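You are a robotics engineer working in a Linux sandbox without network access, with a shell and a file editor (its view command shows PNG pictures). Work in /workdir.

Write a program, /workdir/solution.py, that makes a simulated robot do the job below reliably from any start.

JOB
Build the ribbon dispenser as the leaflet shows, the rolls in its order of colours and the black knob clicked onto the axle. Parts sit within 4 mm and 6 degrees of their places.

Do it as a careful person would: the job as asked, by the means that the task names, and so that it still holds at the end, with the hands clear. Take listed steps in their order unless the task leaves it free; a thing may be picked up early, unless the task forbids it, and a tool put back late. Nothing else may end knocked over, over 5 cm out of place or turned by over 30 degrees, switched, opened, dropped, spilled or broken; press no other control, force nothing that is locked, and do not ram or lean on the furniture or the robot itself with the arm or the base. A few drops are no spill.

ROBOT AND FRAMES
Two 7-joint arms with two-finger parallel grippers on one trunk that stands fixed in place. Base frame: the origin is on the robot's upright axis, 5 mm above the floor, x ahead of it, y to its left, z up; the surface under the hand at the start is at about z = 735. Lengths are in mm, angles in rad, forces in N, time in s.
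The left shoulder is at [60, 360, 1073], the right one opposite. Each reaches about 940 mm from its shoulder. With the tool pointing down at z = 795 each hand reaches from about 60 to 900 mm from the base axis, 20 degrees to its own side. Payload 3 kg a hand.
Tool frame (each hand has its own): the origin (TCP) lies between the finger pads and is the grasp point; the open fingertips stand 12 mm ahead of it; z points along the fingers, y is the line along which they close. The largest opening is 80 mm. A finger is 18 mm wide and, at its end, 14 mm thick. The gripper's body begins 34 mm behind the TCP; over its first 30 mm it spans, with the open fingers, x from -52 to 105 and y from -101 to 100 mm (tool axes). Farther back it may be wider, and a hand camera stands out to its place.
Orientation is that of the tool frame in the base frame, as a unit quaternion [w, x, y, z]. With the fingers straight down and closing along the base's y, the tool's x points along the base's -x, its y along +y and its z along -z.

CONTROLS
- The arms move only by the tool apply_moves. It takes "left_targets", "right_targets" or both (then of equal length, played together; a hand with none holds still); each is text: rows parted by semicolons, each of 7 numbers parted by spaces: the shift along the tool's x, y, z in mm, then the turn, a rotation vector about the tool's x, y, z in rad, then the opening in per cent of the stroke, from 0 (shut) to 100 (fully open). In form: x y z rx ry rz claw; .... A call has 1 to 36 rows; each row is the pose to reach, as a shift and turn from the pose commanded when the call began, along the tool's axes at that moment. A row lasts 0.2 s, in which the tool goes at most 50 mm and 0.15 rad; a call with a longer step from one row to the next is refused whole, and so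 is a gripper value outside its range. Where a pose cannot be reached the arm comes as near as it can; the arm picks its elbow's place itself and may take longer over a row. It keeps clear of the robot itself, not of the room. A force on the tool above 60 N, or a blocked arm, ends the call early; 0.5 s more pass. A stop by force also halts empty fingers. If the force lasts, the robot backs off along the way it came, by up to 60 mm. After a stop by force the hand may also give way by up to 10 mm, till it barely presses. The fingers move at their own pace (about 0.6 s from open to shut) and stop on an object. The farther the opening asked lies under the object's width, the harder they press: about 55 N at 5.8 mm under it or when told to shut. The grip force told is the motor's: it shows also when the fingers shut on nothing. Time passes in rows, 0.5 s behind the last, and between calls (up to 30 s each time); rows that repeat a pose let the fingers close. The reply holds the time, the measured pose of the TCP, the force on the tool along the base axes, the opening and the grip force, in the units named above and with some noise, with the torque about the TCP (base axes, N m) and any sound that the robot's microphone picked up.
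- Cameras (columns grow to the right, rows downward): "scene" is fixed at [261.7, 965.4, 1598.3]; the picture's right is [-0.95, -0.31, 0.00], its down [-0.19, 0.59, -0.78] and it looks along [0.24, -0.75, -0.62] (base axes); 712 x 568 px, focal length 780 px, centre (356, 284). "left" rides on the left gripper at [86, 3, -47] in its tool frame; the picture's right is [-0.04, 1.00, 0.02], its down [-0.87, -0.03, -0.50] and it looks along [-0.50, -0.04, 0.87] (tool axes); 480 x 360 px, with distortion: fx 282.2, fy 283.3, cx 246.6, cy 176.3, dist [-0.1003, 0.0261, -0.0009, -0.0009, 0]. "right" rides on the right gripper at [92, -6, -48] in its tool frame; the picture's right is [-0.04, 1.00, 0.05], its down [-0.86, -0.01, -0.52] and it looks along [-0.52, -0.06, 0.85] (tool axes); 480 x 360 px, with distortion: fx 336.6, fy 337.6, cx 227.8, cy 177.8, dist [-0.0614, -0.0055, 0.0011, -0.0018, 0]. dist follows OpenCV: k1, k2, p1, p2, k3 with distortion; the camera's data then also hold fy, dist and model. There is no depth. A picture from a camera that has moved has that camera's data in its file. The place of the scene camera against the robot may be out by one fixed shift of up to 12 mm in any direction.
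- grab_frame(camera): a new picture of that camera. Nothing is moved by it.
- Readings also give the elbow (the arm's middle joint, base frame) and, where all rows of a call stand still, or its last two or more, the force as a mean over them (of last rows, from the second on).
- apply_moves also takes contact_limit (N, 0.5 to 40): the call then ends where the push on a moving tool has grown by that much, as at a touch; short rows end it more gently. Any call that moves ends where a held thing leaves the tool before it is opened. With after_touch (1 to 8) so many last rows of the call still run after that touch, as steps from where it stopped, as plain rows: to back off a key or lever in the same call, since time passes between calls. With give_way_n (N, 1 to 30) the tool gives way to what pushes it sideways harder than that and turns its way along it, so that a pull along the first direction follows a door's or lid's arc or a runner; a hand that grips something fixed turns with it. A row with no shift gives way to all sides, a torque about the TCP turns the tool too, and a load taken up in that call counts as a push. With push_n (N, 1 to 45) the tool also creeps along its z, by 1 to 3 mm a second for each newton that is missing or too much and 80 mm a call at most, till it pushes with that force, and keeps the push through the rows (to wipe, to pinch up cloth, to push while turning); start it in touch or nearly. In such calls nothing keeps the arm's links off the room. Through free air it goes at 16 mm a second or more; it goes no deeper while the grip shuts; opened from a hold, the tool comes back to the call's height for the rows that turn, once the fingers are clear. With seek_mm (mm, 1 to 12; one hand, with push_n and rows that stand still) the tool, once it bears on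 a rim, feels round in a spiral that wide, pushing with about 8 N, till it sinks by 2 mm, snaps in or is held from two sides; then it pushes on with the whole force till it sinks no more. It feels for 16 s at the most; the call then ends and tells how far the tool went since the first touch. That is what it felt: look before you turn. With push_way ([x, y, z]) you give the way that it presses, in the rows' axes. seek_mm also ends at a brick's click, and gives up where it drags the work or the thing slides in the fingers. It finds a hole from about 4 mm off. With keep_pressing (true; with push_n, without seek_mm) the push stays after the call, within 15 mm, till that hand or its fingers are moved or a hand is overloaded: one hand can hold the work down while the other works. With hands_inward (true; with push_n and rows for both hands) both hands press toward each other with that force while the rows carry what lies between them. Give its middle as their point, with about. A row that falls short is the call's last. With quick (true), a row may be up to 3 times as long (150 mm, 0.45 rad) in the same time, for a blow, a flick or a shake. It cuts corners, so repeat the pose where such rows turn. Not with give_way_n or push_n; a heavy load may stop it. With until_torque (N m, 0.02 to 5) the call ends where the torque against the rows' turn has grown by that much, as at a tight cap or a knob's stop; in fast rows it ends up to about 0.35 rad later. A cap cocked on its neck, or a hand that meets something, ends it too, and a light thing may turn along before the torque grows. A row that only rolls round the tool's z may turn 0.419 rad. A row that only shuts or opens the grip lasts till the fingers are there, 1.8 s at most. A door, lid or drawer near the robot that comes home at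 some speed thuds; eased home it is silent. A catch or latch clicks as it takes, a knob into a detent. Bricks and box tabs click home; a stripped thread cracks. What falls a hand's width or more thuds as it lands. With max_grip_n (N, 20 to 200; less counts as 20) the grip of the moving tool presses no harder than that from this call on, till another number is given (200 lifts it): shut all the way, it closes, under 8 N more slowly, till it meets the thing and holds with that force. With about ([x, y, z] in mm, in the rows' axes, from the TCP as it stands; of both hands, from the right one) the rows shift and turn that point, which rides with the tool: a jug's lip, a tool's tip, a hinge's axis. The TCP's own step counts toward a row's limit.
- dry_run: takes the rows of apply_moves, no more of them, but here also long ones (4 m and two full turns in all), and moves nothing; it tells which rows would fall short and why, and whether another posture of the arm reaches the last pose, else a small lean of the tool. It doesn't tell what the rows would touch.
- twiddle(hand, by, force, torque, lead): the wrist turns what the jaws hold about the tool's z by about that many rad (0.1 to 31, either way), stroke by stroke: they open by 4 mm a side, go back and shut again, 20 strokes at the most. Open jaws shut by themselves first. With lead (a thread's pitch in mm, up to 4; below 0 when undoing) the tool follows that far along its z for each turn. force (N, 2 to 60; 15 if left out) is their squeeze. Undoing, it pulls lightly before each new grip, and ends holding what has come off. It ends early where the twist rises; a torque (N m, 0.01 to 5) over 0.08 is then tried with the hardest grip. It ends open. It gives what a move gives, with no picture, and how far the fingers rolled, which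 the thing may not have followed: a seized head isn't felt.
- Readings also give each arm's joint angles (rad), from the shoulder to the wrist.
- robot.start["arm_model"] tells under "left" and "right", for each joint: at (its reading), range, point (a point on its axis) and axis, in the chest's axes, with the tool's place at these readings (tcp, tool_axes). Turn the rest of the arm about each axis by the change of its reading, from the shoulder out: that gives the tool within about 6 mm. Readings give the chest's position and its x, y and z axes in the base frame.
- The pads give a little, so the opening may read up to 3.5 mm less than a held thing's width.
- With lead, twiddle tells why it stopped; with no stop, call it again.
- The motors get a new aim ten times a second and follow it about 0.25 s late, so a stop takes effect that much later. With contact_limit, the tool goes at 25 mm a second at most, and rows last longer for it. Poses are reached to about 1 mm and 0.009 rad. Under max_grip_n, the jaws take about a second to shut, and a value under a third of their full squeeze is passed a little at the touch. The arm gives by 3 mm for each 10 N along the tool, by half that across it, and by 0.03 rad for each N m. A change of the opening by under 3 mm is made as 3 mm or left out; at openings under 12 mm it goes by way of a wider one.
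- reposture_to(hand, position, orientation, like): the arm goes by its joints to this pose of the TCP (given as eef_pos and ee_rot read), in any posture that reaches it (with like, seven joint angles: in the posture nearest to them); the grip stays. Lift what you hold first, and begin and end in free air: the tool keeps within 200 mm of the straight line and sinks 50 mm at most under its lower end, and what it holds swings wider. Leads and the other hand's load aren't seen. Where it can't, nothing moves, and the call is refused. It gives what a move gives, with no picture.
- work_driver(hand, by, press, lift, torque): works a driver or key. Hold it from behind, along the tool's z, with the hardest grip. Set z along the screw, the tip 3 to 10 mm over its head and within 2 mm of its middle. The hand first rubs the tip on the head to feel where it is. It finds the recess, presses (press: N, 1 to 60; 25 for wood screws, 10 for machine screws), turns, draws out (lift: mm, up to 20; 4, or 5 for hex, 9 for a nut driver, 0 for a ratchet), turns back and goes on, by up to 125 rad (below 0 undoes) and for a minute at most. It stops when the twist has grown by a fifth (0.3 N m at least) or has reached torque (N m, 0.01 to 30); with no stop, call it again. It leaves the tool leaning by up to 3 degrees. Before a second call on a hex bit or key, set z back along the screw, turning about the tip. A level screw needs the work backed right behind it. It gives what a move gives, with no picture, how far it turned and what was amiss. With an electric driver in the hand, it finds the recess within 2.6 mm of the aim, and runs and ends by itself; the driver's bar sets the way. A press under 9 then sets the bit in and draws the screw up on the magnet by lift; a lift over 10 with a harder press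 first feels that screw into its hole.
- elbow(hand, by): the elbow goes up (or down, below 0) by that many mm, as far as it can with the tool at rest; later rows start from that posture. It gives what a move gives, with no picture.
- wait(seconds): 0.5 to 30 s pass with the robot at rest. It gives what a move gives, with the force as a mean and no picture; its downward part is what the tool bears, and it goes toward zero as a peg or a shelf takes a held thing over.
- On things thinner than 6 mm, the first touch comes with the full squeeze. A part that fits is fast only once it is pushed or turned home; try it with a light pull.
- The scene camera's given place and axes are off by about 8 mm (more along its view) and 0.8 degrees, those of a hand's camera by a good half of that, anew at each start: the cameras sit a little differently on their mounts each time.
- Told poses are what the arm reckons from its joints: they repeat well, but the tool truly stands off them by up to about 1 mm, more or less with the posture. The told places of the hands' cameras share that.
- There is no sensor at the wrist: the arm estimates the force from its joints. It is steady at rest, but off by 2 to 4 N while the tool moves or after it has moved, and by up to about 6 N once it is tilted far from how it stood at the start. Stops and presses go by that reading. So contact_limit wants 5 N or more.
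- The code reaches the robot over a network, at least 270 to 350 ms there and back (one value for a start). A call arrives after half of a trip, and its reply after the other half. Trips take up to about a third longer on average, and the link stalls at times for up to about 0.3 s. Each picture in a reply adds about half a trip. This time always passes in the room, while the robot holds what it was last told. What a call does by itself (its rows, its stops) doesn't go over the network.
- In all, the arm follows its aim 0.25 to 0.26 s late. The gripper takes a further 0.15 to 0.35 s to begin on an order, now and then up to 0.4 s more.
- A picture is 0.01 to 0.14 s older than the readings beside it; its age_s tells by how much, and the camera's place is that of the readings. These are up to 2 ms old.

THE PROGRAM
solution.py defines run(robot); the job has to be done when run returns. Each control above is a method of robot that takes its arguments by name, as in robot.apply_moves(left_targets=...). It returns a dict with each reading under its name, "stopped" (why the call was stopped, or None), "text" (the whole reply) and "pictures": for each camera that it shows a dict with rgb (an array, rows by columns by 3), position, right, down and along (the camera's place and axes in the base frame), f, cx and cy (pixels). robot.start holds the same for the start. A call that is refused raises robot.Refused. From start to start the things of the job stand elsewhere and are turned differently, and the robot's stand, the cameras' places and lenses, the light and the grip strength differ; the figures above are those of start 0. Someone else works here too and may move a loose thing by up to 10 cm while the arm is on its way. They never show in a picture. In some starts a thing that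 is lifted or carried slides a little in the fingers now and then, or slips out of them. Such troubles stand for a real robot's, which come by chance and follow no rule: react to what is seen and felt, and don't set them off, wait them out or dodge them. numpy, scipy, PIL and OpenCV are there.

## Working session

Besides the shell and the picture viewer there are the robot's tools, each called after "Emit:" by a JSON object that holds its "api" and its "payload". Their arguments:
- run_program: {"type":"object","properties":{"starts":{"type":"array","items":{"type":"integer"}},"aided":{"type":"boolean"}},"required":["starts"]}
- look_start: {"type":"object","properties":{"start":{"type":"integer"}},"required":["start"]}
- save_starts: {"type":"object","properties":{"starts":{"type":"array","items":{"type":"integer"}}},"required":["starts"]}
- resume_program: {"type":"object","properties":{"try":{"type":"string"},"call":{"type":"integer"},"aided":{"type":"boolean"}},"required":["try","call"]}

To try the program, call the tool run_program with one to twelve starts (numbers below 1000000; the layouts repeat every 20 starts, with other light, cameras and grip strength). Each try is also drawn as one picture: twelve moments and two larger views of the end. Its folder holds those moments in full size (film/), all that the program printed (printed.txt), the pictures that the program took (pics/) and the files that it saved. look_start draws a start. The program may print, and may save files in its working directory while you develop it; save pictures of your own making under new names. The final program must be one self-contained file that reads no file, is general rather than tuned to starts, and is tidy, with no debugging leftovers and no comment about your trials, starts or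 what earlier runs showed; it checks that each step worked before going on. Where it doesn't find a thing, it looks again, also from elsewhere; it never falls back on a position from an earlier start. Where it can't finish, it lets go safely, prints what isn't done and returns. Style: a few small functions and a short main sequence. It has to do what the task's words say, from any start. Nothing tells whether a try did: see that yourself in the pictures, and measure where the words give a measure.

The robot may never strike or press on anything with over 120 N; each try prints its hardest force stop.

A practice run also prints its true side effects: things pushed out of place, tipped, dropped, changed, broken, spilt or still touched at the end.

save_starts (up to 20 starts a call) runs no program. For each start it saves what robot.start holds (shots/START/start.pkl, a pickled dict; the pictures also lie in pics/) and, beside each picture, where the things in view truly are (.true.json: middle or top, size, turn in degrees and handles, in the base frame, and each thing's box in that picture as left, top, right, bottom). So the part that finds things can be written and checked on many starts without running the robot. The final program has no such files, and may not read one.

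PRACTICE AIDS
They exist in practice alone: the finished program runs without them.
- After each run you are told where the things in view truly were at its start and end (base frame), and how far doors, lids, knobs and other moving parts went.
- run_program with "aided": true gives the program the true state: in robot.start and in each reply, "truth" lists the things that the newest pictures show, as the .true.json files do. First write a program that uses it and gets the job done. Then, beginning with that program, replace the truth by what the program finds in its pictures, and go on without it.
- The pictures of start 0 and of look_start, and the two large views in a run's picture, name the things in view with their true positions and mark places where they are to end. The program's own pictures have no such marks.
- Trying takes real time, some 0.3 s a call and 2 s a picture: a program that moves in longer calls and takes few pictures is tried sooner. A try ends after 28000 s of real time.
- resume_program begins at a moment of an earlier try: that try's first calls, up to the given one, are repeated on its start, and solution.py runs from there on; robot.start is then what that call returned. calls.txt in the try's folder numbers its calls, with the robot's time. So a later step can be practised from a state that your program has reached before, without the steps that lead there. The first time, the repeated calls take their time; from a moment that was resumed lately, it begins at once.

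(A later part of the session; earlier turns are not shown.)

```bash
cd /workdir; cat src/10_geom.py src/40_parts.py src/50_arm.py src/55_bench.py
```

```text
import collections
import contextlib
import copy
import functools
import itertools

import cv2
import numpy as np
from scipy.linalg import block_diag
from scipy.optimize import linear_sum_assignment
from scipy.spatial import ConvexHull
from scipy.spatial.transform import Rotation

# ---------------------------------------------------------------- poses (4 x 4, mm)

X, Y, Z = np.eye(3)
SAME = np.eye(4)


def unit(v):
    return v / (np.linalg.norm(v, axis=-1, keepdims=True) + 1e-12)


def frame(axes=np.eye(3), origin=(0, 0, 0)):
    pose = np.eye(4)
    pose[:3, :3], pose[:3, 3] = axes, origin
    return pose


def shift(x=0.0, y=0.0, z=0.0):
    return frame(origin=(x, y, z))


def turn(axis, degrees):
    return frame(Rotation.from_rotvec(axis * np.radians(degrees)).as_matrix())


def inv(pose):
    return np.linalg.inv(pose)


def carry(pose, points):
    return np.asarray(points) @ pose[:3, :3].T + pose[:3, 3]


def twist(six):
    """The pose for a shift and a rotation vector."""
    return frame(Rotation.from_rotvec(six[3:]).as_matrix(), six[:3])


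def between(a, b):
    """The shift and rotation vector that lead from a to b, in a's axes."""
    step = inv(a) @ b
    return np.r_[step[:3, 3], Rotation.from_matrix(step[:3, :3]).as_rotvec()]


def gap(a, b):
    """How far two poses are apart, in mm and in degrees."""
    step = between(a, b)
    return np.linalg.norm(step[:3]), np.degrees(np.linalg.norm(step[3:]))


def heading(v):
    return np.degrees(np.arctan2(v[..., 1], v[..., 0]))


def aimed(yaw, lean=0.0):
    """The tool pointing down with its camera looking toward yaw, then leant so that the camera rises."""
    return turn(Z, yaw) @ turn(Y, lean + 180)


# ---------------------------------------------------------------- parts and how they can be held

PLAY = 13.0
SPINS = [turn(X, angle) for angle in range(0, 360, 15)]
HALF_TURN = turn(Z, 180)
LEANS = (-90, -60, -45, -30, -15, 0, 15, 30, 45, 60, 90)


@functools.lru_cache(maxsize=None)
def hand_points(width):
    """Points on the gripper as it closes on a thing of this width; the corners come first."""
    wide, shut = hand_shape(width + PLAY), hand_shape(width)
    lattice = np.mgrid[-52.5:111:4.5, -103.5:104:4.5, -59.2:12:4.5].reshape(3, -1).T
    skin = lattice[np.abs(wide.depth(lattice) - 2.25) < 2.25]
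    return np.float32(np.vstack([wide.corners, wide.edges[::3, :3], shut.edges[shut.edges[:, 2] > 9, :3], skin]))


def grasps(width, points, yaws, leans):
    """Tool poses in a part's frame, with the width to close on and a cost that prefers the first points."""
    return [(shift(*point) @ aimed(yaw, lean), width, 0.7 * rank)
            for (rank, point), yaw, lean in itertools.product(enumerate(points), yaws, leans)]


class Fixture(Body):
    """One of the large things that stand level on the table."""

    rests, leeway, round = (SAME,), LEVEL, False

    def __init__(self, name, shape, guess):
        super().__init__(shape, shift(*guess))
        self.name = name


class Part(Body):
    """A part of the kit.

    rests: the ways it can lie, the usual one first. twins: the turns that leave it looking the same.
    tipping: how far it may be tilted when it is let go. seat: its pose in the dispenser.
    way_in and lead: along which direction of the dispenser it is put in, and from how far off.
    entry: the poses, against the seat, through which it gets there. asides: how these are varied if it does not.
    watched: along which directions the other hand looks at it when it is held. snug: it has little play in its seat.
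    landmark: the point of it that shows best. stays: where it has been put down on its way.
    needs_snap: it has yet to click home. done: it has been seen in its place.
    """

    rests, leeway, twins, tipping, way_in, lead = (SAME,), LOOSE, (SAME,), 0, -Z, 0
    watched, snug, landmark, stays, needs_snap, done = [(X, -X)], True, np.zeros(3), (), False, False

    def __init__(self, name, shape, scale, holds, seat=(0, 0, 0)):
        super().__init__(shape.scaled(scale))
        self.name, self.seat, self.lead = name, shift(*np.multiply(seat, scale)), self.lead * scale
        self.entry = [shift(*(-short * self.way_in)) for short in (self.lead, -1)]
        self.asides = [SAME] + [shift(*carry(turn(self.way_in, angle), 1.8 * Y)) for angle in (0, 180, 60, 240, 120, 300)]
        self.points, self.round = np.float32(self.shape.edges[:, :3]), len(self.twins) >= len(SPINS)
        holds = [(frame(pose[:3, :3], scale * pose[:3, 3]), round(scale * width), cost) for pose, width, cost in holds]
        self.grasps = [g for g in holds if self.shape.depth(carry(g[0], hand_points(g[1] + 4))).max() < -1]

    def settle(self, relief):
        """Take out a tilt that is too small to tell, the meaningless spin of a round part, and any sinking in."""
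        axes = self.pose[:3, :3]
        upright = axes[:, np.argmax(np.abs(axes[2]))]
        tilt = np.cross(upright, Z) * np.sign(upright[2])
        if np.ptp(np.cross(tilt, self.corners)[:, 2]) < 4:
            axes = Rotation.from_rotvec(tilt).as_matrix() @ axes
        if self.round and abs(axes[2, 0]) < 0.99:
            level = unit(np.cross(Z, axes[:, 0]))
            axes = np.c_[axes[:, 0], level, np.cross(axes[:, 0], level)]
        pose = frame(axes, self.pose[:3, 3])
        self.pose = shift(z=np.clip(-relief.lean.gaps(pose[None], self.points).min(), 0, 2)) @ pose


class Base(Part):
    leeway, watched = LEVEL, [(Y, -Y)]

    def __init__(self, scale):
        holds = grasps(59.8, [(0, 0, z) for z in (24.5, 26, 28)], (0, 180), range(-30, 31, 15))
        super().__init__("base", base_shape(), scale, holds)


class Cheek(Part):
    """It is laid askew against the end divider, dipped in with one corner, pushed to the slot's end, set upright."""

    rests, twins, lead = (SAME, turn(Y, 90), turn(X, 90)), (SAME, HALF_TURN), 23

    def __init__(self, scale, end):
        holds = (grasps(9.8, [(0, 0, 22), (0, -14, 24), (0, 14, 24), (0, -20, 28), (0, 20, 28)], (-90, 90), LEANS)
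                 + grasps(55.8, [(0, 0, 22), (-11.5, 0, 20), (11.5, 0, 20)], (0, 180), LEANS))
        seat = (end * SLOT_X, 0, FLOOR_Z + CHEEK_HEIGHT / 2)
        super().__init__("left cheek" if end < 0 else "right cheek", cheek_shape(), scale, holds, seat)
        corner = shift(0, 27.9 * scale, -36 * scale)
        steps = ((0.7, -2.5, 23, 6, 0.75), (0.7, -2.5, 17, 6, 0.75), (-1.7, -2.5, 14.5, 6, 0.75), (-1.7, -2.5, 8.5, 6, 0.75),
                 (-1.3, 1.6, 8.5, 6, -0.2), (-1.3, 1.6, 7.5, 0, -0.2), (-1.1, 1, -1, 0, -0.2))
        self.entry = [shift(end * x, y, z * scale) @ turn(Z, -end * skew) @ corner @ turn(X, -tilt) @ inv(corner)
                      for x, y, z, tilt, skew in steps]
        self.asides = [turn(Z, end * skew) for skew in (0, -0.4, 0.4, -0.8, 0.8)]


class Roll(Part):
    rests, twins, tipping, lead = (SAME, turn(Y, 90)), SPINS + [HALF_TURN @ spin for spin in SPINS], 8, 30
    snug = False

    def __init__(self, scale, colour, pocket):
        leans = (-90, -65, -43, -35, -25, -17, -10, 0, 10, 17, 25, 35, 43, 65, 90)
        holds = grasps(50, [(0, 0, 4), (0, 0, 7), (-6, 0, 4), (6, 0, 4)], [0], leans)
        seat = ((pocket - 2.5) * PITCH, 0, AXLE_Z)
        super().__init__(list(HUES)[colour] + " roll", roll_shape(colour), scale, holds, seat)


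class Axle(Part):
    twins, way_in, lead, watched, landmark = SPINS, -X, 206, [(Y, -Y), (-Z,)], 95 * X

    def __init__(self, scale):
        holds = (grasps(22, [(98, 0, z) for z in (0, 2, 4, 6)], (0, 180), (-25, -12, 0, 15, 25, 40))
                 + grasps(8, [(x, 0, z) for z in (3, 6, 8) for x in (10, 40, 70, -20)], (0, 180), (-20, 0, 20)))
        super().__init__("axle", axle_shape(), scale, holds, (0.7, 0, AXLE_Z))


class Knob(Part):
    rests, twins, tipping, way_in, lead = (turn(Y, 90), SAME, turn(Y, -90)), SPINS, 17, X, 22
    watched, needs_snap = [(-X - Y, -X + Y)], True

    def __init__(self, scale):
        points = [(-4, 0, 3), (-4, 0, 5), (-7.5, 0, 0), (-7.5, 0, 4.5), (7.5, 0, 3)]
        holds = grasps(22, points, (0, 180), (-75, -60, -52, -42, -25, 0, 25, 35, 45, 65, 90))
        super().__init__("knob", knob_shape(), scale, holds, (-100.2, 0, AXLE_Z))


class Rail(Part):
    rests, twins, lead = (SAME, turn(X, 90)), (SAME, HALF_TURN, turn(X, 180), turn(Y, 180)), 20
    watched = [(Y, -Y)]

    def __init__(self, scale):
        points = [(x, 0, z) for z in (3, 6, 9, 11.5, 13.5) for x in (0, -25, 25, -55, 55, -88, 88)]
        holds = grasps(21.8, points, [0], (0, -20, 20))
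        super().__init__("rail", rail_shape(), scale, holds, (0, 0, FLOOR_Z + CHEEK_HEIGHT + 5.9))


# ---------------------------------------------------------------- arms

STROKE = 80.0
HOME_X, HOME_Y = 410, 365
ROW_MM, ROW_DEGREES, MOST_ROWS = 42.0, 7.5, 23
HAND_EXTREMES = np.array([(x, y, z, 1) for x, y in ((110, 0), (-60, 0), (0, 103), (0, -103)) for z in (-35, -230)])


class Trouble(Exception):
    """A step did not work."""


class NoWay(Trouble):
    """No move was found for a step."""


class Arm:
    def __init__(self, robot, side):
        self.robot, self.side = robot, side
        self.sign = 1 if side == "left" else -1
        chest = frame(np.transpose(robot.start["chest axes"]), robot.start["chest position"])
        self.shoulder = carry(chest, [60, 360 * self.sign, 0])
        self.home = shift(HOME_X, HOME_Y * self.sign, 1100) @ aimed(0, 5)
        self.porch = shift(140, -30 * self.sign) @ self.home
        self.posture = [0.2 * self.sign, -0.6, -0.15 * self.sign, 2.55, -0.1 * self.sign, 1.3, 0.1 * self.sign]
        self.snaps = 0
        self.read(robot.start)
        self.aim, self.opening = self.pose, STROKE
        self.missed, self.outermost = [], 480
        self.camera = Camera(inv(self.pose) @ told_pose(robot.start["pictures"][side]))

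    def read(self, reply):
        w, x, y, z = reply[self.side + "_ee_rot"]
        self.pose = frame(Rotation.from_quat([x, y, z, w]).as_matrix(), reply[self.side + "_eef_pos"])
        self.width, self.reply = reply[self.side + "_grip_width"], reply
        self.snaps += "snap" in reply.get("text", "")

    def hand(self, margin=0):
        return Body(hand_shape(round(self.width), margin), self.pose)

    def wrist(self, poses):
        """The wrist's place, its bearing from the shoulder, and its roll off the middle of its range."""
        across, closing, along, place = np.moveaxis(poses[..., :3, :], -1, 0)
        flange = place - 207 * along
        forearm = unit((flange - self.shoulder) * [1, 1, 0]) - 0.45 * Z
        offset = unit(np.cross(along, np.cross(forearm, along)))
        roll = np.degrees(np.arctan2(-(offset * closing).sum(-1), -(offset * across).sum(-1))) + 45 * self.sign
        return flange - 88 * offset, heading(forearm), (roll + 180) % 360 - 180

    def underside(self, poses):
        """The lowest point of the wrist's housing, which dips as the axis of its joint tilts."""
        place = self.wrist(poses)[0]
        axis = unit(np.cross(poses[..., :3, 2], place - poses[..., :3, 3]))
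        return place - (72 + 75 * np.abs(axis[..., 2:])) * Z

    def strain(self, poses):
        """How awkward poses are for this arm; infinite where they are out of its reach."""
        place, _, roll = self.wrist(poses)
        distance = np.linalg.norm(place - self.shoulder, axis=-1)
        strain = 3 * ramp(distance, 660, 718) + 3 * ramp(distance, 310, 235) + 3 * ramp(np.abs(roll), 100, 160)
        beyond = (distance > 718) | (distance < 235) | (np.abs(roll) > 160)
        ahead, outward = poses[..., 0, :] @ HAND_EXTREMES.T, self.sign * poses[..., 1, :] @ HAND_EXTREMES.T
        at_other_home = (ahead < HOME_X + 115) & (-outward > HOME_Y - 150)
        beyond |= (at_other_home | (outward > self.outermost)).any(-1)
        beyond |= self.sign * place[..., 1] + 100 > self.outermost
        for missed in self.missed:
            beyond |= np.all(np.linalg.norm(poses - missed, axis=-2) < [0.15, 0.15, 0.15, 40], axis=-1)
        return np.where(beyond, np.inf, strain)

    def coordinates(self, pose):
        """Place, swing and spin of a pose; straight lines in these keep the wrist within its range."""
        axis = np.cross(-Z, pose[:3, 2])
        swing = unit(axis) * np.arctan2(np.linalg.norm(axis), -pose[2, 2])
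        spin = heading(Rotation.from_rotvec(-swing).apply(-pose[:3, 0]))
        _, bearing, roll = self.wrist(pose)
        spin += 360 * round((bearing + roll - 45 * self.sign - spin) / 360)
        return np.r_[pose[:3, 3], swing, spin]

    def way(self, targets, stride):
        """Poses, a row apart, that lead through the targets."""
        poses, stops = [], [self.coordinates(pose) for pose in (self.aim, *targets)]
        for a, b in zip(stops, stops[1:]):
            degrees = np.degrees(np.linalg.norm((b - a)[3:6])) + abs((b - a)[6])
            count = int(max(np.linalg.norm((b - a)[:3]) / ROW_MM, degrees / ROW_DEGREES) / stride) + 1
            poses += [twist(c[:6]) @ aimed(c[6]) for c in np.linspace(a, b, count + 1)[1:]]
        return poses

    def rows(self, poses):
        rows = np.array([[*between(self.aim, pose), 100 * self.opening / STROKE] for pose in poses])
        for before, spin in zip(rows[:, 3:6], rows[1:, 3:6]):
            if np.linalg.norm(spin - before) > np.pi:
                spin -= 2 * np.pi * unit(spin)
        return {self.side + "_targets": "; ".join(" ".join("%.5f" % v for v in row) for row in rows)}

    def reaches(self, *targets):
        try:
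            return "every row is in reach" in self.robot.dry_run(**self.rows(self.way(targets, 7)))["text"]
        except self.robot.Refused:
            return False

    def send(self, poses, **options):
        """Play rows; true if all of them ran."""
        self.read(self.robot.apply_moves(**self.rows(poses), **options))
        whole = not self.reply["stopped"] and "out of reach" not in self.reply["text"]
        self.aim = poses[-1] if whole else self.pose
        return whole

    def move(self, *targets, stride=1.0, **options):
        poses = self.way(targets, stride)
        return all(self.send(poses[i:i + MOST_ROWS], **options) for i in range(0, len(poses), MOST_ROWS))

    def go(self, *targets, **options):
        self.move(*targets, **options)
        if max(gap(targets[-1], self.pose)) > 3.5:
            raise Trouble(f"the {self.side} arm did not get to its aim")

    def grip(self, opening):
        self.opening = float(np.clip(opening, 0, STROKE))
        self.send([self.aim] * 2)

    def go_home(self):
        """Go home by the joints, which also takes a wandered elbow back in, away from the wall."""
        orientation = np.roll(Rotation.from_matrix(self.home[:3, :3]).as_quat(), 1).tolist()
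        with contextlib.suppress(self.robot.Refused):
            self.read(self.robot.reposture_to(hand=self.side, position=self.home[:3, 3].tolist(),
                                              orientation=orientation, like=self.posture))
            self.aim = self.pose if self.reply["stopped"] else self.home


# ---------------------------------------------------------------- moving about over the table

MIDDLE = np.array([680.0, 0.0, 735.0])
HEADROOM = 112.0


class Relief:
    """The height of the things on the table, on a grid of 1 mm."""

    corner, size = np.array([150, -900]), np.array([1200, 1800])

    def __init__(self, bodies, floor):
        self.heights = np.full(self.size, floor, np.float32)
        for body in bodies:
            for planes, corners in zip(body.shape.planes, np.split(body.corners, body.shape.breaks)):
                self.add(planes @ inv(body.pose), corners[:, :2] - self.corner)

    def add(self, planes, corners):
        (x0, y0), (x1, y1) = np.clip([corners.min(0), corners.max(0) + 1], 0, self.size).astype(int)
        cells = np.moveaxis(np.mgrid[x0:x1, y0:y1], 0, 2) + self.corner
        slope = planes[:, 2] + 1e-9
        crossing = -(cells @ planes[:, :2].T + planes[:, 3]) / slope
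        top, bottom = crossing[..., slope > 0].min(2), crossing[..., slope < 0].max(2)
        self.heights[x0:x1, y0:y1] = np.maximum(self.heights[x0:x1, y0:y1], top * (top > bottom))

    def grown(self, margin):
        new = copy.copy(self)
        new.heights = (cv2.dilate if margin > 0 else cv2.erode)(self.heights, np.ones([2 * abs(margin) + 1] * 2))
        return new

    def roomy(self):
        return self.grown(3)

    def wide(self):
        return self.grown(10)

    def vast(self):
        return self.grown(70)

    def lean(self):
        return self.grown(-3)

    def gaps(self, poses, points):
        """How high points are above the relief, for each of many poses."""
        x, y, z = (np.float32(poses[:, k, :3]) @ points.T + np.float32(poses[:, k, 3:]) for k in range(3))
        cells = [np.clip(v + (0.5 - c), 0, n - 1).astype(np.int32) for v, c, n in zip((x, y), self.corner, self.size)]
        return z - self.heights[tuple(cells)]

    def misfit(self, poses, shape, slack):
        """By how much more than the slack a shape would float above the relief or, below 0, be sunk in it."""
        points = np.vstack([shape.samples(50)[:, :3], shape.samples(9)[:, :3] / 4])
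        sunk = np.minimum(self.lean.gaps(poses, points).min(1) + slack, 0)
        return sunk + np.maximum(self.roomy.gaps(poses, points).min(1) - slack - 40, 0)

    def clears(self, poses, points, least=0.0):
        clear = np.ones(len(poses), bool)
        for some in np.split(points, range(84, len(points), 400)):
            clear[clear] = self.gaps(poses[clear], some).min(1) >= least
        return clear


class Bench:
    """The two arms and what is known of the things before them."""

    def __init__(self, robot):
        self.robot = robot
        self.arms = self.left, self.right = Arm(robot, "left"), Arm(robot, "right")
        self.things, self.table = [], MIDDLE[2]

    def other(self, arm):
        return self.right if arm is self.left else self.left

    def load(self, arm):
        return next((thing for thing in self.things if thing.holder is arm), None)

    def besides(self, *bodies):
        return [thing for thing in self.things if thing not in bodies and thing.holder not in filter(None, bodies)]

    def relief(self, part):
        return Relief(self.besides(part), self.table)

    def airspace(self, arm):
        """What an arm has to stay above on its way: the level of all parts, the leaflet, the other hand."""
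        tall = [thing for thing in self.besides(self.load(arm)) if thing.corners[:, 2].max() > self.table + HEADROOM]
        return Relief(tall + [self.other(arm).hand()], self.table + HEADROOM).grown(22)

    def bulk(self, arm):
        """Points on an arm's hand and on what it holds."""
        part = self.load(arm)
        points = hand_shape(STROKE).edges[::8, :3]
        return np.float32(np.vstack([points, carry(part.offset, part.points[::3])]) if part else points)

    def above(self, pose, height=130):
        return shift(z=max(0, self.table + height - pose[2, 3])) @ pose

    def travel(self, arm, target, *onward):
        """Take an arm up, across and down to a pose, provided that it can also go on from there."""
        for way in itertools.islice(self.routes(arm, target), 3):
            if arm.reaches(*way, *onward):
                return arm.go(*way)
        arm.missed += [target, *onward]
        raise Trouble(f"the {arm.side} arm found no way")

    def routes(self, arm, target):
        """The lowest clear way to a pose, then ways that swing nearer to the robot."""
        airspace, bulk = self.airspace(arm), self.bulk(arm)
        for back in (0, 120, 240):
            for height in (130, 160, 200, 260, 340):
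                up, over = self.above(arm.aim, height), self.above(target, height)
                way = [up, *[shift(-back * ramp(pose[0, 3], 350, 750)) @ pose for pose in (up, over) if back], over]
                if airspace.clears(np.array(arm.way(way, 0.5)[len(arm.way([up], 0.5)):]), bulk).all():
                    yield way + [target]
                    break

    def park(self, *arms):
        for arm in arms:
            if gap(arm.aim, arm.home)[0] > 5:
                ways = itertools.chain(self.routes(arm, arm.porch), self.routes(arm, arm.home))
                arm.move(*next(ways, [self.above(arm.aim, 300)]))
                if arm.pose[2, 3] > self.table + HEADROOM + 70:
                    arm.go_home()

    def picture(self, arm):
        picture = self.robot.grab_frame(camera=arm.side)["pictures"][arm.side]
        return View(picture, arm.camera, [arm.hand(3), self.other(arm).hand(3)])

    def look(self, arm, point, directions, distance=170, past=(), unlike=()):
        """Take a picture of a point: as nearly as can be along one of the directions, past some bodies, unlike others."""
        turns = [aimed(yaw, lean) for yaw in range(0, 360, 15) for lean in (-40, -28, -15, 0, 15, 30)]
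        aims = [inv(shift(*carry(arm.camera.mount, np.array([0, -0.1, 1]) * (distance + more))))
                for more in (0, 40, 90, 150, 250)]
        poses = (shift(*point) @ np.array(turns)[:, None] @ np.array(aims)).reshape(-1, 4, 4)
        sights = point - (poses @ arm.camera.mount)[:, :3, 3]
        cost = (arm.strain(poses) + np.linalg.norm(sights, axis=1) / 60
                + 3 * np.arccos(0.999 * (unit(sights) @ unit(np.array(directions)).T).max(1))
                + 2 * sum(ramp(unit(sights) @ unit(direction), 0.92, 1) for direction in unlike)
                + 10 * sum(body.hides(point, point - sights) for body in past)
                + 20 * ramp(arm.sign * (poses[:, 1] - self.other(arm).pose[1]) @ [0, 0, -180, 1], 280, 200))
        cost[~self.airspace(arm).clears(poses, self.bulk(arm), 5)] = np.inf
        for choice in np.argsort(cost)[:min(6, np.isfinite(cost).sum())]:
            with contextlib.suppress(Trouble):
                self.travel(arm, poses[choice])
                return self.picture(arm)
        raise Trouble(f"the {arm.side} arm found no place to look from")

    def look_around(self, arm, point, yaws, distance, past=(), slant=27):
        """Pictures of a point from several sides; the yaws count from the arm's bearing to it."""
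        self.park(self.other(arm))
        bearing, views = heading(point - arm.shoulder), []
        for yaw in yaws:
            unlike = [point - view.pose[:3, 3] for view in views] + [-Z] * (slant > 20)
            views.append(self.look(arm, point, [aimed(bearing + yaw, -slant)[:3, 2]], distance, past, unlike))
        return views

    def nearest(self, point):
        return min(self.arms, key=lambda arm: np.linalg.norm(point - arm.shoulder) + 1000 * bool(self.load(arm)))
```

```bash
cd /workdir; cat src/65_track.py src/70_plan.py
```

```text
# ---------------------------------------------------------------- keeping track of parts

# By how much a body may have moved: lying, along the room's axes; held, along the tool's.
NUDGED, PUSHED = (3, 3, 0.02, 2e-4, 2e-4, 0.03), (10, 10, 0.02, 2e-4, 2e-4, 0.1)
FIRM, SLID = (0.15, 0.15, 0.15, 0.003, 0.003, 0.003), (6, 0.5, 10, 0.02, 0.25, 0.02)


def follow(bench, body, views):
    """Fit a body near its supposed pose, or farther off if that is clearly better; false if it does not show."""
    before = body.pose
    pivot, near, far = (body.holder.pose, FIRM, SLID) if body.held else (shift(*before[:3, 3]), NUDGED, PUSHED)
    axes, origin = np.split((inv(before) @ pivot)[:3], [3], axis=1)
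    about_pivot = np.block([[axes, np.cross(origin, axes, axis=0)], [0 * axes, axes]])
    moves = np.array([twist(six) for six in np.random.default_rng(0).normal(0, far, (1000, 6))])
    locate(body, pivot @ moves @ inv(pivot) @ before, views, about_pivot * far, bench.things)
    trials = [(0.55 if body is bench.base else 0.4, before), (body.support - 0.1 if body.support > 0.6 else 0, body.pose)]
    body.pose = before
    fit({body: about_pivot * near}, views, bench.things)
    log("   follow", body, trials[1][0], between(before, trials[1][1]))
    borne_out, pose = max(*trials, (body.support, body.pose), key=lambda trial: trial[0])
    body.pose = before @ twist(between(before, pose) * [1, 1, 1, not body.round, 1, 1])
    return borne_out > trials[0][0]


def at_seat(bench, part, short):
    """The pose of a part that is so many mm short of its seat."""
    return bench.base.pose @ shift(*(-short * part.way_in)) @ part.seat


def shortfall(bench, part):
    return -between(at_seat(bench, part, 0), part.pose)[:3] @ part.way_in


def entered(bench, part):
    short = shortfall(bench, part)
    return part is not bench.base and abs(short) < part.lead and gap(at_seat(bench, part, short), part.pose)[0] < 10


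def inspect(bench, part):
    """Look whether a part sits in its place, or else how far short of it; false if it is not in the dispenser."""
    shorts = np.unique(np.maximum(shortfall(bench, part) + np.arange(-16, 17, 4), 0))
    point, trials = carry(at_seat(bench, part, np.median(shorts)), part.landmark), []
    part.pass_to(bench.base)
    views = bench.look_around(bench.nearest(point), point, (-40, 40), 170, bench.besides(part))
    if not follow(bench, bench.base, views):
        raise Trouble("the base is not where it was seen")
    for short, leeway, favour in [(0, np.diag(FIRM) * 2, 0.1), *[(short, LOOSE / 4, 0) for short in shorts]]:
        part.pose = at_seat(bench, part, short)
        fit({part: leeway}, views, bench.things, (4, 3, 2, 2))
        trials.append((part.support + favour - max(short - shorts[0], 0) / 200, part.pose))
    borne_out, part.pose = max(trials, key=lambda trial: trial[0])
    off = between(part.seat, part.offset) * [1, 1, 1, not part.round, 1, 1]
    log("check", part, bench.base.support, off, [round(float(t[0]), 2) for t in trials], views)
    seated = borne_out > 0.55 and np.linalg.norm(off[:3]) < 3.5 and np.degrees(np.linalg.norm(off[3:])) < 5.5
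    part.offset, part.done = part.seat if seated else part.offset, seated and not part.needs_snap
    return borne_out > 0.55


def seek(bench, part):
    """Look closely at a part: where it was thought to be first, then farther and farther off."""
    def found_from(distance, radius):
        spot = np.r_[carry(part.pose, 0.4 * part.landmark)[:2], bench.table + 25]
        views = bench.look_around(bench.nearest(spot), spot, (-75, 0, 75), distance, bench.besides(part))
        for board in bench.boards:
            if np.linalg.norm(board.pose[:3, 3] - spot) < 200:
                follow(bench, board, views)
        return find(bench, part, views, radius, part.rests)

    part.pass_to(None)
    if not found_from(180, 25):
        for radius in (0, 300, 600):
            if (not radius or find(bench, part, sweep(bench, radius / 8), radius, part.rests)) and found_from(290, 150):
                break
        else:
            raise Trouble(f"the {part.name} was not found")
        found_from(180, 25)
    if isinstance(part, Knob) and hole_is_behind(bench, part):
        part.pose = part.pose @ HALF_TURN
    part.settle(bench.relief(part))


def hole_is_behind(bench, knob):
    """Look at one end of the knob; true if its hole is at the other end than supposed."""
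    axis, centre = knob.pose[:3, 0], knob.pose[:3, 3]
    view = bench.look(bench.nearest(centre), centre, [e * axis - 1.1 * Z for e in BOTH], past=bench.besides(knob))
    end = np.sign((view.pose[:3, 3] - centre) @ axis)
    rings = [carry(knob.pose @ spin, bench.scale * np.array([(8.5 * end, 2, 0), (8.5 * end, 7, 0)])) for spin in SPINS]
    middle, around = view.image.mean(2)[view.index(view.project(rings))].T
    log("   hole", end, unit(view.pose[:3, 3] - centre) @ axis, middle.min() / np.median(around))
    return (middle.min() < 0.6 * np.median(around)) != (end > 0)


def find_again(bench, part):
    if not part.held and not (entered(bench, part) and inspect(bench, part)):
        seek(bench, part)


def take_stock(bench):
    """Look over the whole table, and find anew whatever is no longer where it was."""
    views = sweep(bench)
    for thing in bench.things:
        if not thing.held and thing is not bench.base and support(thing, views, bench.things) < 0.3:
            with contextlib.suppress(Trouble):
                find_again(bench, thing) if isinstance(thing, Part) else find_fixture(bench, thing, views)


# ---------------------------------------------------------------- choosing grasps and places

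REGRASP = 12.0


def effort(arm, relief, tools, width):
    """What it costs an arm to open or close its hand at each of these poses; infinite where it cannot."""
    lean, tilt = np.degrees(np.arccos(-0.9999 * tools[..., 2, 2])), np.abs(tools[..., 2, 1])
    cost = np.where((lean < 53) & (tilt < 0.55), (lean / 35) ** 2 + 25 * tilt, np.inf)
    cost[cost > cost.min(-1, keepdims=True) + 3] = np.inf
    fair = tools[cost < np.inf]
    room = relief.vast.gaps(SAME[None], arm.underside(fair))[0]
    cost[cost < np.inf] += arm.strain(fair) + np.where(room > 0, 3 * ramp(room, 30, 0), np.inf)
    for ground, penalty in ((relief, np.inf), (relief.roomy, 2), (relief.wide, 1)):
        cost[cost < np.inf] += np.where(ground.clears(tools[cost < np.inf], hand_points(width), 0.4), 0, penalty)
    return cost


def holds(bench, relief, part, poses, grips):
    """For each arm, grasp and pose of a part: the least effort, and the twin of the pose that gives it."""
    alike = poses[..., None, :, :] @ np.array(part.twins)
    costs = np.array([[effort(arm, relief, alike @ grasp, width) + cost for grasp, width, cost in grips]
                      for arm in bench.arms])
    return costs.min(-1), np.array(part.twins)[costs.argmin(-1)]


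def on_table(bench, points, margin=25):
    """Whether points lie between the things known to stand on the table."""
    standing = np.vstack([body.corners[:, :2] for body in (bench.base, bench.leaflet, *bench.boards)])
    lines = ConvexHull(standing).equations
    return (points[..., :2] @ lines[:, :2].T + lines[:, 2]).max(-1) < -margin


def free_places(bench, part, relief, turns, step):
    """Poses in which a part would lie on level ground with room around it."""
    grid = np.mgrid[420:850:step, -450:451:step, 0:1].reshape(3, -1).T
    grid, places = grid[on_table(bench, grid)], []
    for pose in turns:
        poses = np.array([shift(*point) for point in grid]) @ pose
        flat = np.float32(carry(pose, part.points[::3]) * [1, 1, 0] @ pose[:3, :3])
        low, high = -relief.gaps(poses, flat).max(1), -relief.wide.gaps(poses, flat).min(1)
        poses[:, 2, 3] = high - carry(pose, part.shape.corners)[:, 2].min()
        within = on_table(bench, grid[:, None] + carry(pose, flat[::3]), 0).all(1)
        places += list(poses[within & (high - low < 0.5)])
    return np.reshape(places, (-1, 4, 4))


def stopovers(bench, part, relief):
    """Places to put a part down for a new grasp; first as it will lie there, then tilted either way."""
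    turns = [turn(Z, yaw) @ rest for yaw in range(0, 360, 30) for rest in part.rests
             if yaw == 0 or not (part.round and abs(rest[2, 0]) > 0.9)]
    lying = free_places(bench, part, relief, turns, 50)
    for stay in part.stays:
        lying = lying[np.linalg.norm(lying[:, :3, 3] - stay, axis=1) > 40]
    lying = lying[np.argsort(np.hypot(lying[:, 0, 3] - 550, lying[:, 1, 3] / 2), kind="stable")[:30 * len(turns)]]
    stops = np.array([lying @ turn(Y, tilt) for tilt in dict.fromkeys((0, -part.tipping, part.tipping))])
    lowest = (stops[..., 2, :3] @ part.shape.corners.T).min(-1)
    stops[..., 2, 3] += lowest[0] - lowest
    return stops


Move = collections.namedtuple("Move", "arm start end width offset lies")


def plan(bench, part, path, arms):
    """The next move toward having a part in one of the arms, held so that it can follow a path.

    The move ends at the end of the path, or else at a stopover, and then tells how the part lies there.
    """
    relief, held = bench.relief(part), part.held
    grips = part.grasps + [(inv(part.offset), part.width, 0)] if held else part.grasps
    costs, twins = holds(bench, relief, part, np.array([part.pose, *path]), grips)
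    if held:
        costs[..., 0] = np.inf
        costs[bench.arms.index(part.holder), -1, 0] = 0
    onward = finish = costs[..., 1:].max(2) + [[0 if arm in arms else np.inf] for arm in bench.arms]
    if np.isinf(costs[..., 0] + finish).all():
        stops = stopovers(bench, part, relief)
        there, turned = holds(bench, relief, part, stops, grips)
        for _ in range(3):
            via = there + REGRASP + (there[:, :, 0] + onward[..., None]).min((0, 1))
            via[:, :, 1:] += 1
            onward = np.minimum(finish, via.min((2, 3), initial=np.inf))
    choice = cheapest(costs[..., 0] + onward, part)
    arm, (grasp, width, _) = bench.arms[choice[0]], grips[choice[1]]
    start = part.pose @ twins[choice][0] @ grasp
    if finish[choice] < np.inf:
        grasp = twins[choice][-1] @ grasp
        return Move(arm, start, path[-1] @ grasp, width, inv(grasp), None)
    stop = cheapest(via[choice], part)
    grasp = turned[choice][stop] @ grasp
    return Move(arm, start, stops[stop] @ grasp, width, inv(grasp), stops[0, stop[1]])


def cheapest(costs, part):
    if np.isinf(costs).all():
        raise NoWay(f"no way was found to take the {part.name}")
    return np.unravel_index(np.argmin(costs), costs.shape)


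def hindrance(bench, relief, part, pose):
    """The least effort with which a part can be taken at a pose."""
    return holds(bench, relief, part, pose[None], part.grasps)[0].min()


def pushes(bench, part):
    """Ways to push a part along one of its axes, never toward the table's edge: cost, arm and the tool's path.

    Where sliding would not free it, a push high up on a broad side is preferred, which lays it on another face.
    """
    relief, centre, (bottom, top) = bench.relief(part), part.pose[:3, 3], np.percentile(part.corners[:, 2], (0, 100))
    axes = np.vstack([e * (part.pose @ twin)[:3, :3].T for twin in part.twins[::3] for e in BOTH])
    for yaw, distance in itertools.product(np.unique(heading(axes[np.abs(axes[:, 2]) < 0.5]).round()), (35, 70)):
        track = shift(*centre[:2], bottom) @ turn(Z, yaw)
        slid = np.array([track @ shift(x) @ inv(track) @ part.pose for x in range(5, distance + 1, 5)])
        inward = on_table(bench, slid[-1, :3, 3]) or track[:3, 0] @ (MIDDLE - centre) > distance / 2
        if inward and relief.lean.clears(slid, part.points, -2.5).all():
            rear = carry(inv(track), part.corners)[:, 0].min() - 12
            then = hindrance(bench, relief, part, slid[-1])
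            for arm, spin, rise in itertools.product(bench.arms, range(0, 360, 90), np.arange(2, top - bottom - 3, 4)):
                path = np.array([track @ shift(rear + x, 0, FINGERTIP + rise) for x in np.linspace(-10, distance, 6)])
                path, cost = path @ aimed(spin), min(then + rise / 4, 200 - rear - rise) + distance / 35
                yield cost + effort(arm, relief, path[:, None], 0).max(), arm, path


def building_site(bench):
    """Where the base faces the robot, within reach of both hands and with room at its ends."""
    base, relief = bench.base, bench.relief(bench.base)
    sites = free_places(bench, base, relief, [turn(Z, yaw) for yaw in range(-130, -49, 5)], 10)
    lanes = np.float32([(x, y, 20) for x in range(-170, 350, 6) for y in range(-45, 46, 9)])
    cost = np.abs(heading(sites[:, :3, 0]) + 90) / 15 + 6 * ~relief.clears(sites, lanes)
    for arm in bench.arms:
        far_end = sites[:, :3, 3] + 60 * arm.sign * sites[:, :3, 0]
        cost += (np.maximum(np.linalg.norm((far_end - arm.shoulder)[:, :2], axis=1) - 700, 0) / 50) ** 2
    cost += np.abs(sites[:, 0, 3] - 610) / 70 + ~relief.grown(35).clears(sites, base.points, -1)
    return sites[np.argmin(cost)] if len(sites) else base.pose
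```

```bash
cd /workdir; cat src/80_hand.py src/90_steps.py
```

```text
# ---------------------------------------------------------------- handling parts

TOUCH = 11


def hover(bench, arm, *path):
    bench.travel(arm, bench.above(shift(z=55) @ path[0]), *path)


def way_out(bench, part):
    """The shift that draws a part out of the dispenser, if it is in there."""
    depth = part.lead - shortfall(bench, part) if entered(bench, part) else 0
    return shift(*(bench.base.pose[:3, :3] @ part.way_in * -depth))


def pick(bench, part, move):
    """Look at a part once more from above, then take it and lift it."""
    arm, expected = move.arm, part.pose
    arm.opening = STROKE
    hover(bench, arm, move.start)
    views = [bench.picture(arm)]
    if part.holder:
        follow(bench, part.holder, views)
    there = follow(bench, part, views)
    tool, arm.opening = part.pose @ inv(expected) @ move.start, move.width + PLAY
    log("pick", part, gap(move.start, tool))
    if not there or max(gap(move.start, tool)) > 5:
        raise Trouble(f"the {part.name} is not where it was seen")
    arm.go(shift(z=50) @ tool)
    arm.missed.append(tool)
    arm.go(tool, contact_limit=TOUCH)
    off_centre, out = twist(between(tool, arm.pose) * [1, 0, 1, 0, 1, 0]), way_out(bench, part) @ tool
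    arm.grip(0)
    if abs(arm.width - move.width) > 4:
        raise Trouble(f"the fingers did not close on the {part.name}")
    arm.missed.pop()
    part.holder, part.offset, part.width = arm, inv(off_centre) @ move.offset, round(arm.width)
    arm.go(out, shift(z=30) @ out, stride=0.2)


def release(arm, part):
    part.pass_to(None)
    arm.grip(arm.width + PLAY)
    arm.move(shift(z=40) @ arm.aim, stride=0.3)
    arm.opening = STROKE


def side_views(bench, arm, part):
    """The other hand's pictures of the far end of a held part."""
    other, views = bench.other(arm), []
    end = max(part.corners, key=lambda c: np.linalg.norm(c - arm.pose[:3, 3]) - 0.3 * np.linalg.norm(c - other.shoulder))
    for directions in part.watched:
        with contextlib.suppress(Trouble):
            views.append(bench.look(other, 0.7 * end + 0.3 * part.pose[:3, 3], directions @ part.pose[:3, :3].T,
                                    past=[arm.hand(), *bench.besides(part)]))
    return views


def grip_holds(bench, arm, part, views):
    """Measure how a part sits in the fingers now; true if it has not slid far."""
    if abs(arm.width - part.width) > 2.5:
        raise Trouble(f"the {part.name} has slipped in the fingers")
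    if isinstance(part, Knob):  # the fingers hide too much of it
        log("grip", part, arm.width)
        return True
    before = part.pose
    in_doubt = not follow(bench, part, views) or max(gap(before, part.pose)) > 1.5
    log("grip", part, between(before, part.pose), len(views), arm.width)
    if in_doubt and len(views) == 1:
        part.pose = before
        follow(bench, part, views + side_views(bench, arm, part))
        bench.park(bench.other(arm))
        log("grip2", part, between(before, part.pose))
    return max(gap(before, part.pose)) < 4


def fetch(bench, part, path, arms):
    """Bring a part above the start of a path, held by one of the arms so that it can follow it; returns that arm."""
    if part.holder in bench.boards:
        seek(bench, part)
    for _ in range(10):
        move = plan(bench, part, path, arms)
        log("plan", part.name, move)
        arm = move.arm
        bench.park(bench.other(arm))
        if part.held:
            part.offset = move.offset
        else:
            pick(bench, part, move)
        hover(bench, arm, path[0] @ inv(move.offset) if move.lies is None else move.end, move.end)
        if grip_holds(bench, arm, part, [bench.picture(arm)]):
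            if move.lies is None:
                return arm
            lay_down(bench, arm, part, move)
    raise Trouble(f"the {part.name} could not be turned into the right grasp")


def lay_down(bench, arm, part, move):
    arm.move(shift(z=-1) @ move.end, contact_limit=TOUCH)
    release(arm, part)
    part.pose, part.stays = move.lies, (*part.stays, move.lies[:3, 3])
    seek(bench, part)


def set_aside(bench, arm, part):
    """Put a part down on a free spot by touch, just as it hangs in the fingers."""
    relief = bench.relief(part)
    tools = free_places(bench, part, relief.grown(15), [frame(part.pose[:3, :3])], 25) @ inv(part.offset)
    costs = effort(arm, relief, shift(z=8) @ tools[:, None], part.width)[:, 0]
    tool = tools[cheapest(costs + np.linalg.norm(tools[:, :3, 3] - MIDDLE, axis=1) / 100, part)]
    bench.park(bench.other(arm))
    hover(bench, arm, tool)
    arm.move(shift(z=-10) @ tool, contact_limit=TOUCH)
    release(arm, part)


def nudge(bench, part):
    """Push a part along the ground with the shut fingers, to where they can get round it."""
    costs, arms, paths = zip(*pushes(bench, part), (np.inf, None, None))
    choice, = cheapest(np.array(costs), part)
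    arm, (start, *_, end) = arms[choice], paths[choice]
    log("nudge", part, start[:3, 3], end[:3, 3])
    bench.park(bench.other(arm))
    arm.opening = 0
    hover(bench, arm, start, end)
    arm.go(start, contact_limit=TOUCH)
    arm.move(end, stride=0.1, contact_limit=TOUCH)
    arm.move(bench.above(arm.aim), stride=0.3)
    arm.opening, part.pose = STROKE, end @ inv(start) @ part.pose
    seek(bench, part)


def withdraw(bench, arm):
    """Lift a hand out from among the things; it keeps only what it is known to hold."""
    if bench.load(arm) and arm.width < 2.5:
        bench.load(arm).pass_to(None)
    if bench.load(arm):
        arm.move(way_out(bench, bench.load(arm)) @ arm.aim, stride=0.2)
    else:
        arm.grip(arm.width + 8)
    arm.move(bench.above(arm.aim), stride=0.3)
    if not bench.load(arm):
        arm.opening = STROKE


# ---------------------------------------------------------------- the leaflet's steps

AXLE_SHORT = 15.0
TRIES = 7
HARDEST_SQUEEZE = 52


def line_up(bench, part, arms, short=0):
    """Fetch a part and hold it just before its way in, measured against the base; returns the arm."""
    path = [at_seat(bench, part, off) for off in np.linspace(part.lead, short, 2 + int(part.lead / 20))]
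    arm, before = fetch(bench, part, path, arms), bench.base.pose
    arm.go(at_seat(bench, part, part.lead + 3) @ inv(part.offset), contact_limit=TOUCH)
    views = [bench.picture(arm)] + (side_views(bench, arm, part) if part.snug else [])
    there = follow(bench, bench.base, views)
    log("sight", bench.base, between(before, bench.base.pose))
    if not there or max(gap(before, bench.base.pose)) > 6:
        raise Trouble("the base is not where it was seen")
    if part.snug and not grip_holds(bench, arm, part, views):
        raise Trouble(f"the {part.name} has slid in the fingers")
    return arm


def steer(bench, arm, part, steps):
    """Take a held part gently through poses given against its seat, making up for the sag at its leading end."""
    tip = carry(part.offset, part.way_in * (part.shape.corners @ part.way_in).max())
    sag = (carry(arm.aim, tip) - carry(arm.pose, tip)) @ bench.base.pose[:3, :3] * (part.way_in == 0)
    seat = at_seat(bench, part, 0) @ shift(*sag)
    arm.move(*[seat @ step @ inv(part.offset) for step in steps], stride=0.07, contact_limit=TOUCH)


def feed(bench, arm, part, steps):
    """Steer a part through the steps; where it bears on a rim, try again a little to each side."""
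    for aside in part.asides:
        steer(bench, arm, part, [aside @ steps[0]])
        log("   at", between(at_seat(bench, part, 0), part.pose))
        steer(bench, arm, part, [aside @ step for step in steps])
        before = bench.base.pose
        follow(bench, bench.base, [bench.picture(each) for each in bench.arms if gap(each.aim, each.home)[0] > 5])
        log("in", between(at_seat(bench, part, 0), part.pose), bench.base, between(before, bench.base.pose))
        if shortfall(bench, part) + steps[-1][:3, 3] @ part.way_in < 5.5:
            return
        arm.move(shift(*(bench.base.pose[:3, :3] @ part.way_in * -10)) @ arm.aim, stride=0.1)
    raise Trouble(f"the {part.name} did not go in")


def confirm(bench, part):
    inspect(bench, part)
    if not part.done:
        raise Trouble(f"the {part.name} is not home")


def set_out(bench, base):
    """Stand the base with its lettering toward the robot, where both hands can work on it."""
    site = building_site(bench)
    arm = fetch(bench, base, [site], bench.arms)
    arm.move(shift(z=-2) @ site @ inv(base.offset), contact_limit=TOUCH)
    release(arm, base)
    seek(bench, base)
    if max(gap(site, base.pose)) > 12:
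        raise Trouble("the base does not stand where it was put")
    base.done = True


def put_in(bench, part):
    """Lower a cheek into its slot, a roll into its pocket or the rail onto the pins."""
    arm = line_up(bench, part, bench.arms)
    feed(bench, arm, part, part.entry)
    release(arm, part)
    confirm(bench, part)


def thread(bench, axle):
    """Push the axle through the cheeks and rolls while the left camera watches the base."""
    if not entered(bench, axle) or shortfall(bench, axle) > AXLE_SHORT + 4:
        arm, base = line_up(bench, axle, [bench.right], AXLE_SHORT), bench.base
        bench.look(bench.left, carry(base.pose, (-70, 0, 20)), [base.pose[:3, 0] - Z])
        for start, end in ((axle.lead, axle.lead - 25), (32, AXLE_SHORT)):
            feed(bench, arm, axle, [shift(start), shift(end)])
        release(arm, axle)
    with backing(bench, bench.right, axle):
        follow(bench, bench.base, [bench.picture(arm) for arm in bench.arms])
    confirm(bench, axle)


@contextlib.contextmanager
def backing(bench, arm, part):
    """Push the axle or the knob lightly home with the tip of the shut fingers, and stay behind it meanwhile."""
    rear = turn(Z, heading(part.way_in)) @ shift((part.shape.corners @ part.way_in).min())
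    stances = np.array([rear @ aimed(0, lean) @ shift(9, 0, -10) for lean in (-30, -25, -20)])
    path = np.array([at_seat(bench, part, short) for short in (shortfall(bench, part) + 12, -1)])
    costs = effort(arm, bench.relief(part), (path @ stances[:, None])[:, :, None], 0).max((1, 2))
    start, end = path @ stances[cheapest(costs + np.arange(len(stances)), part)]
    arm.opening = 0
    hover(bench, arm, start, end)
    arm.go(start, contact_limit=TOUCH)
    arm.move(end, stride=0.07, contact_limit=TOUCH)
    log("backed", costs)
    part.holder, part.offset = bench.base, part.seat
    yield
    arm.go(start, shift(z=50) @ start, stride=0.3)
    arm.opening = STROKE


def squeeze(bench, knob, snaps):
    """Move the hands toward each other along the axle, step by step, until the knob has snapped on."""
    left, right = bench.arms
    way, starts = bench.base.pose[:3, 0], (left.aim, right.aim)

    def advance(distance):
        goal = shift(*(-distance * way)) @ starts[1]
        whole = left.send([shift(*(distance * way)) @ starts[0]] * 2, **right.rows([goal] * 2))
        right.read(left.reply)
        right.aim = goal if whole else right.pose
        log("   squeeze", distance, left.reply["left_wrist_force"], left.reply["right_wrist_force"], between(at_seat(bench, knob, 0), knob.pose), left.snaps)
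        return whole and abs(left.reply["left_wrist_force"] @ way) < HARDEST_SQUEEZE

    for distance in np.arange(1.5, 20, 1.5):
        if left.snaps > snaps or not advance(distance):
            break
    knob.needs_snap = left.snaps == snaps
    advance(0)


def click_on(bench, knob):
    """Press the knob onto the axle's tip while the right hand holds against the axle's head."""
    axle, = [thing for thing in bench.things if isinstance(thing, Axle)]
    if knob.held or not entered(bench, knob):
        arm = line_up(bench, knob, [bench.left], 2)
        with backing(bench, bench.right, axle):
            snaps = arm.snaps
            feed(bench, arm, knob, knob.entry)
            squeeze(bench, knob, snaps)
            release(arm, knob)
    elif knob.needs_snap:
        with backing(bench, bench.right, axle), backing(bench, bench.left, knob):
            squeeze(bench, knob, bench.left.snaps)
    confirm(bench, knob)


STEPS = {Base: set_out, Cheek: put_in, Roll: put_in, Axle: thread, Knob: click_on, Rail: put_in}


def recover(bench, part, thorough):
    """After a step has failed: get the hands clear and find out anew how things lie."""
    for arm in bench.arms:
        withdraw(bench, arm)
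    if part.held and (thorough or abs(part.holder.width - part.width) > 2.5):
        set_aside(bench, part.holder, part)
    find_again(bench, bench.base)
    if thorough:
        take_stock(bench)
    if part is not bench.base:
        find_again(bench, part)
    if not part.holder and np.isinf(hindrance(bench, bench.relief(part), part, part.pose)):
        nudge(bench, part)


def build(bench, parts):
    """Do the first step that is not yet done, until all are; after one that failed, look first how things lie."""
    failures, failed = collections.Counter(), None
    while missing := [part for part in parts if not part.done]:
        try:
            if failed:
                recover(bench, failed, thorough=failures[failed] % 2 == 0)
            else:
                bench.park(*bench.arms)
                checkpoint(bench)
                STEPS[type(missing[0])](bench, missing[0])
                bench.left.missed, bench.right.missed = [], []
            failed = None
        except (Trouble, bench.robot.Refused) as trouble:
            log("TROUBLE", trouble)
            if isinstance(trouble, NoWay):
                bench.left.missed, bench.right.missed = [], []
            failed = failed or missing[0]
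            failures[failed] += 1
            if failures[failed] == TRIES:
                raise


def stand_clear(bench):
    """Put down whatever the hands still hold and take them home."""
    for arm in bench.arms:
        with contextlib.suppress(Trouble, bench.robot.Refused):
            withdraw(bench, arm)
            if bench.load(arm):
                set_aside(bench, arm, bench.load(arm))
            bench.park(arm)


def run(robot):
    bench, parts = Bench(robot), []
    try:
        parts = bench.parts = survey(bench)
        build(bench, [bench.base, *parts])
        print("The ribbon dispenser is built.")
    except (Trouble, robot.Refused) as trouble:
        missing = ", ".join(part.name for part in parts if not part.done) or "all parts"
        print(f"Not finished, as {trouble}. Not in place: {missing}.")
    stand_clear(bench)
```

```bash
cd /workdir; cat dev/lr.sh; dev/lr.sh 021_start12 430 470 260; grep -c ELBOW runs/021_*/log.txt; cat dev/rv.py
```

```text
#!/bin/bash
# lr.sh run from to [width]
awk -v a=$2 -v b=$3 '{n=substr($1,2)+0} /^\[/&&n>=a&&n<=b' /workdir/runs/$1/log.txt | sed 's/the force on the tool changed.*/touch/; s/stopped in row//; s/hand would fall short//' | cut -c1-${4:-200}
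[431 928s]    follow base s0.91 e[0.6 0.3 0.3] 0 [-10.8   0.3   0.   -0.    0.    0. ]
[431 928s] in [ 0.4  0.1  1.1  0.1  0.2 -0.1] base s0.91 e[0.6 0.3 0.3] [ 0.1  0.1 -0.   0.  -0.  -0. ]
[439 940s]    follow base s0.88 e[0.6 0.7 0.3] 0.78 [-0.4 -0.  -0.   0.   0.   0. ]
[439 940s] check purple roll s0.33 e[-0.2  1.3 -0.4] 0.88 [ 0.6  0.2  0.2  0.   0.1 -0. ] [0.86, 0.79, 0.8, 0.78, 0.53, 0.27, 0.24]
[442 950s] checkpoint
[451 962s]    follow board s0.97 0.87 [ 0.3 -0.2  0.   0.   0.   0.1]
[451 962s] find axle s0.68 e[-0.9  1.1 -1. ] True 25 0.54 [ 607.1 -342.9  748. ] [ 0.59 -0.8   0.  ]
[451 962s] plan axle w21 r(662,-417,753 y-234 l-25 d592 r97)>r(611,-118,771 y89 l-25 d500 r41)
[453 970s]    move: {} the right forearm leant on something, up to 19 N | stops so far: 1 |  10 (right hand): the arm was blocked (forearm on something outside); =measured r[-0.8   0.   -0.1  -0.09 -0.14 -0.07][ 653. -403.  867.]
[453 970s] TROUBLE the right arm did not get to its aim
[454 972s]    move: {} the right forearm leant on something, up to 5 N | stops so far: 1 l[-0.4   0.5   0.8  -0.12  0.14  0.05][ 410.  365. 1100.]
[466 989s] find base s0.81 e[0.1 0.4 0.1] True 25 0.28 [611.6 -10.6 733.1] [-0.01 -1.   -0.  ]
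runs/021_start1/log.txt:1
runs/021_start10/log.txt:0
runs/021_start11/log.txt:2
runs/021_start12/log.txt:1
runs/021_start19/log.txt:2
runs/021_start5/log.txt:0
exec(open('/workdir/dev/common.py').read())
import json
class R0: start=pickle.load(open('/workdir/shots/0/start.pkl','rb'))
_d=open('/workdir/dev/debug.py').read(); exec(_d[_d.index('def restore'):_d.index('_run0 = run')]); exec(_d[_d.index('def desc'):_d.index('def log')])
def log(*a): print(*map(fmt,a))
class Run:
    def __init__(s,name,call=None):
        s.dir=f'/workdir/runs/{name}'; s.ck,s.shots=pickle.load(open(s.dir+'/ck.pkl','rb'))[:2]
        s.files=[f for f in sorted(glob.glob(s.dir+'/pics/*.png'),key=lambda f:int(f.split('/')[-1].split('_')[0])) if '/000_' not in f]
        s.at(call or min(s.ck))
    def at(s,call):
        s.b=Bench(R0); s.parts=restore(s.b,s.ck[max([k for k in s.ck if k<=call] or [min(s.ck)])]); return s.b
    def views(s,a,b=None):
        out=[]
        for (c,side,hs,*_),f in zip(s.shots,s.files):
            if a<=c<=(b or a):
                assert side in f
                pic=json.load(open(f[:-4]+'.json')); pic['rgb']=cv2.imread(f)[...,::-1]
                v=View(pic,getattr(s.b,side).camera,[Body(hand_shape(round(w),3),p) for p,w in (hs[::-1] if side=='right' else hs)]); v.rgb,v.call,v.side,v.hs=pic['rgb'],c,side,hs; out.append(v)
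        return out
def crop(v,bodies,others,half=30,sc=6,at=None):
    im=draw(v,bodies,sc,others)[::-1,::-1]; raw=draw(v,[],sc)[::-1,::-1]
    c=(v.project(bodies[0].pose[:3,3] if at is None else at)*sc).astype(int); h=half*sc
    cut=lambda m: cv2.getRectSubPix(np.ascontiguousarray(m),(2*h,2*h),(float(c[0]),float(c[1])))[::-1,::-1]
    g=lambda m: np.uint8(255*(m/255.)**0.6)
    return g(cut(im))
exec(_d[_d.index('def truth_error'):_d.index('def overlay')]); DBG=dict(truth=[])
def moment(r,call):
    st=[s for s in r.shots if s[0]<=call][-1]; r.b=b=Bench(R0); r.parts=restore(b,st[4]); DBG['truth']=st[3]
    for a,(p,w) in zip(b.arms,st[2]): a.pose,a.width=p,w
    return b,r.parts
```

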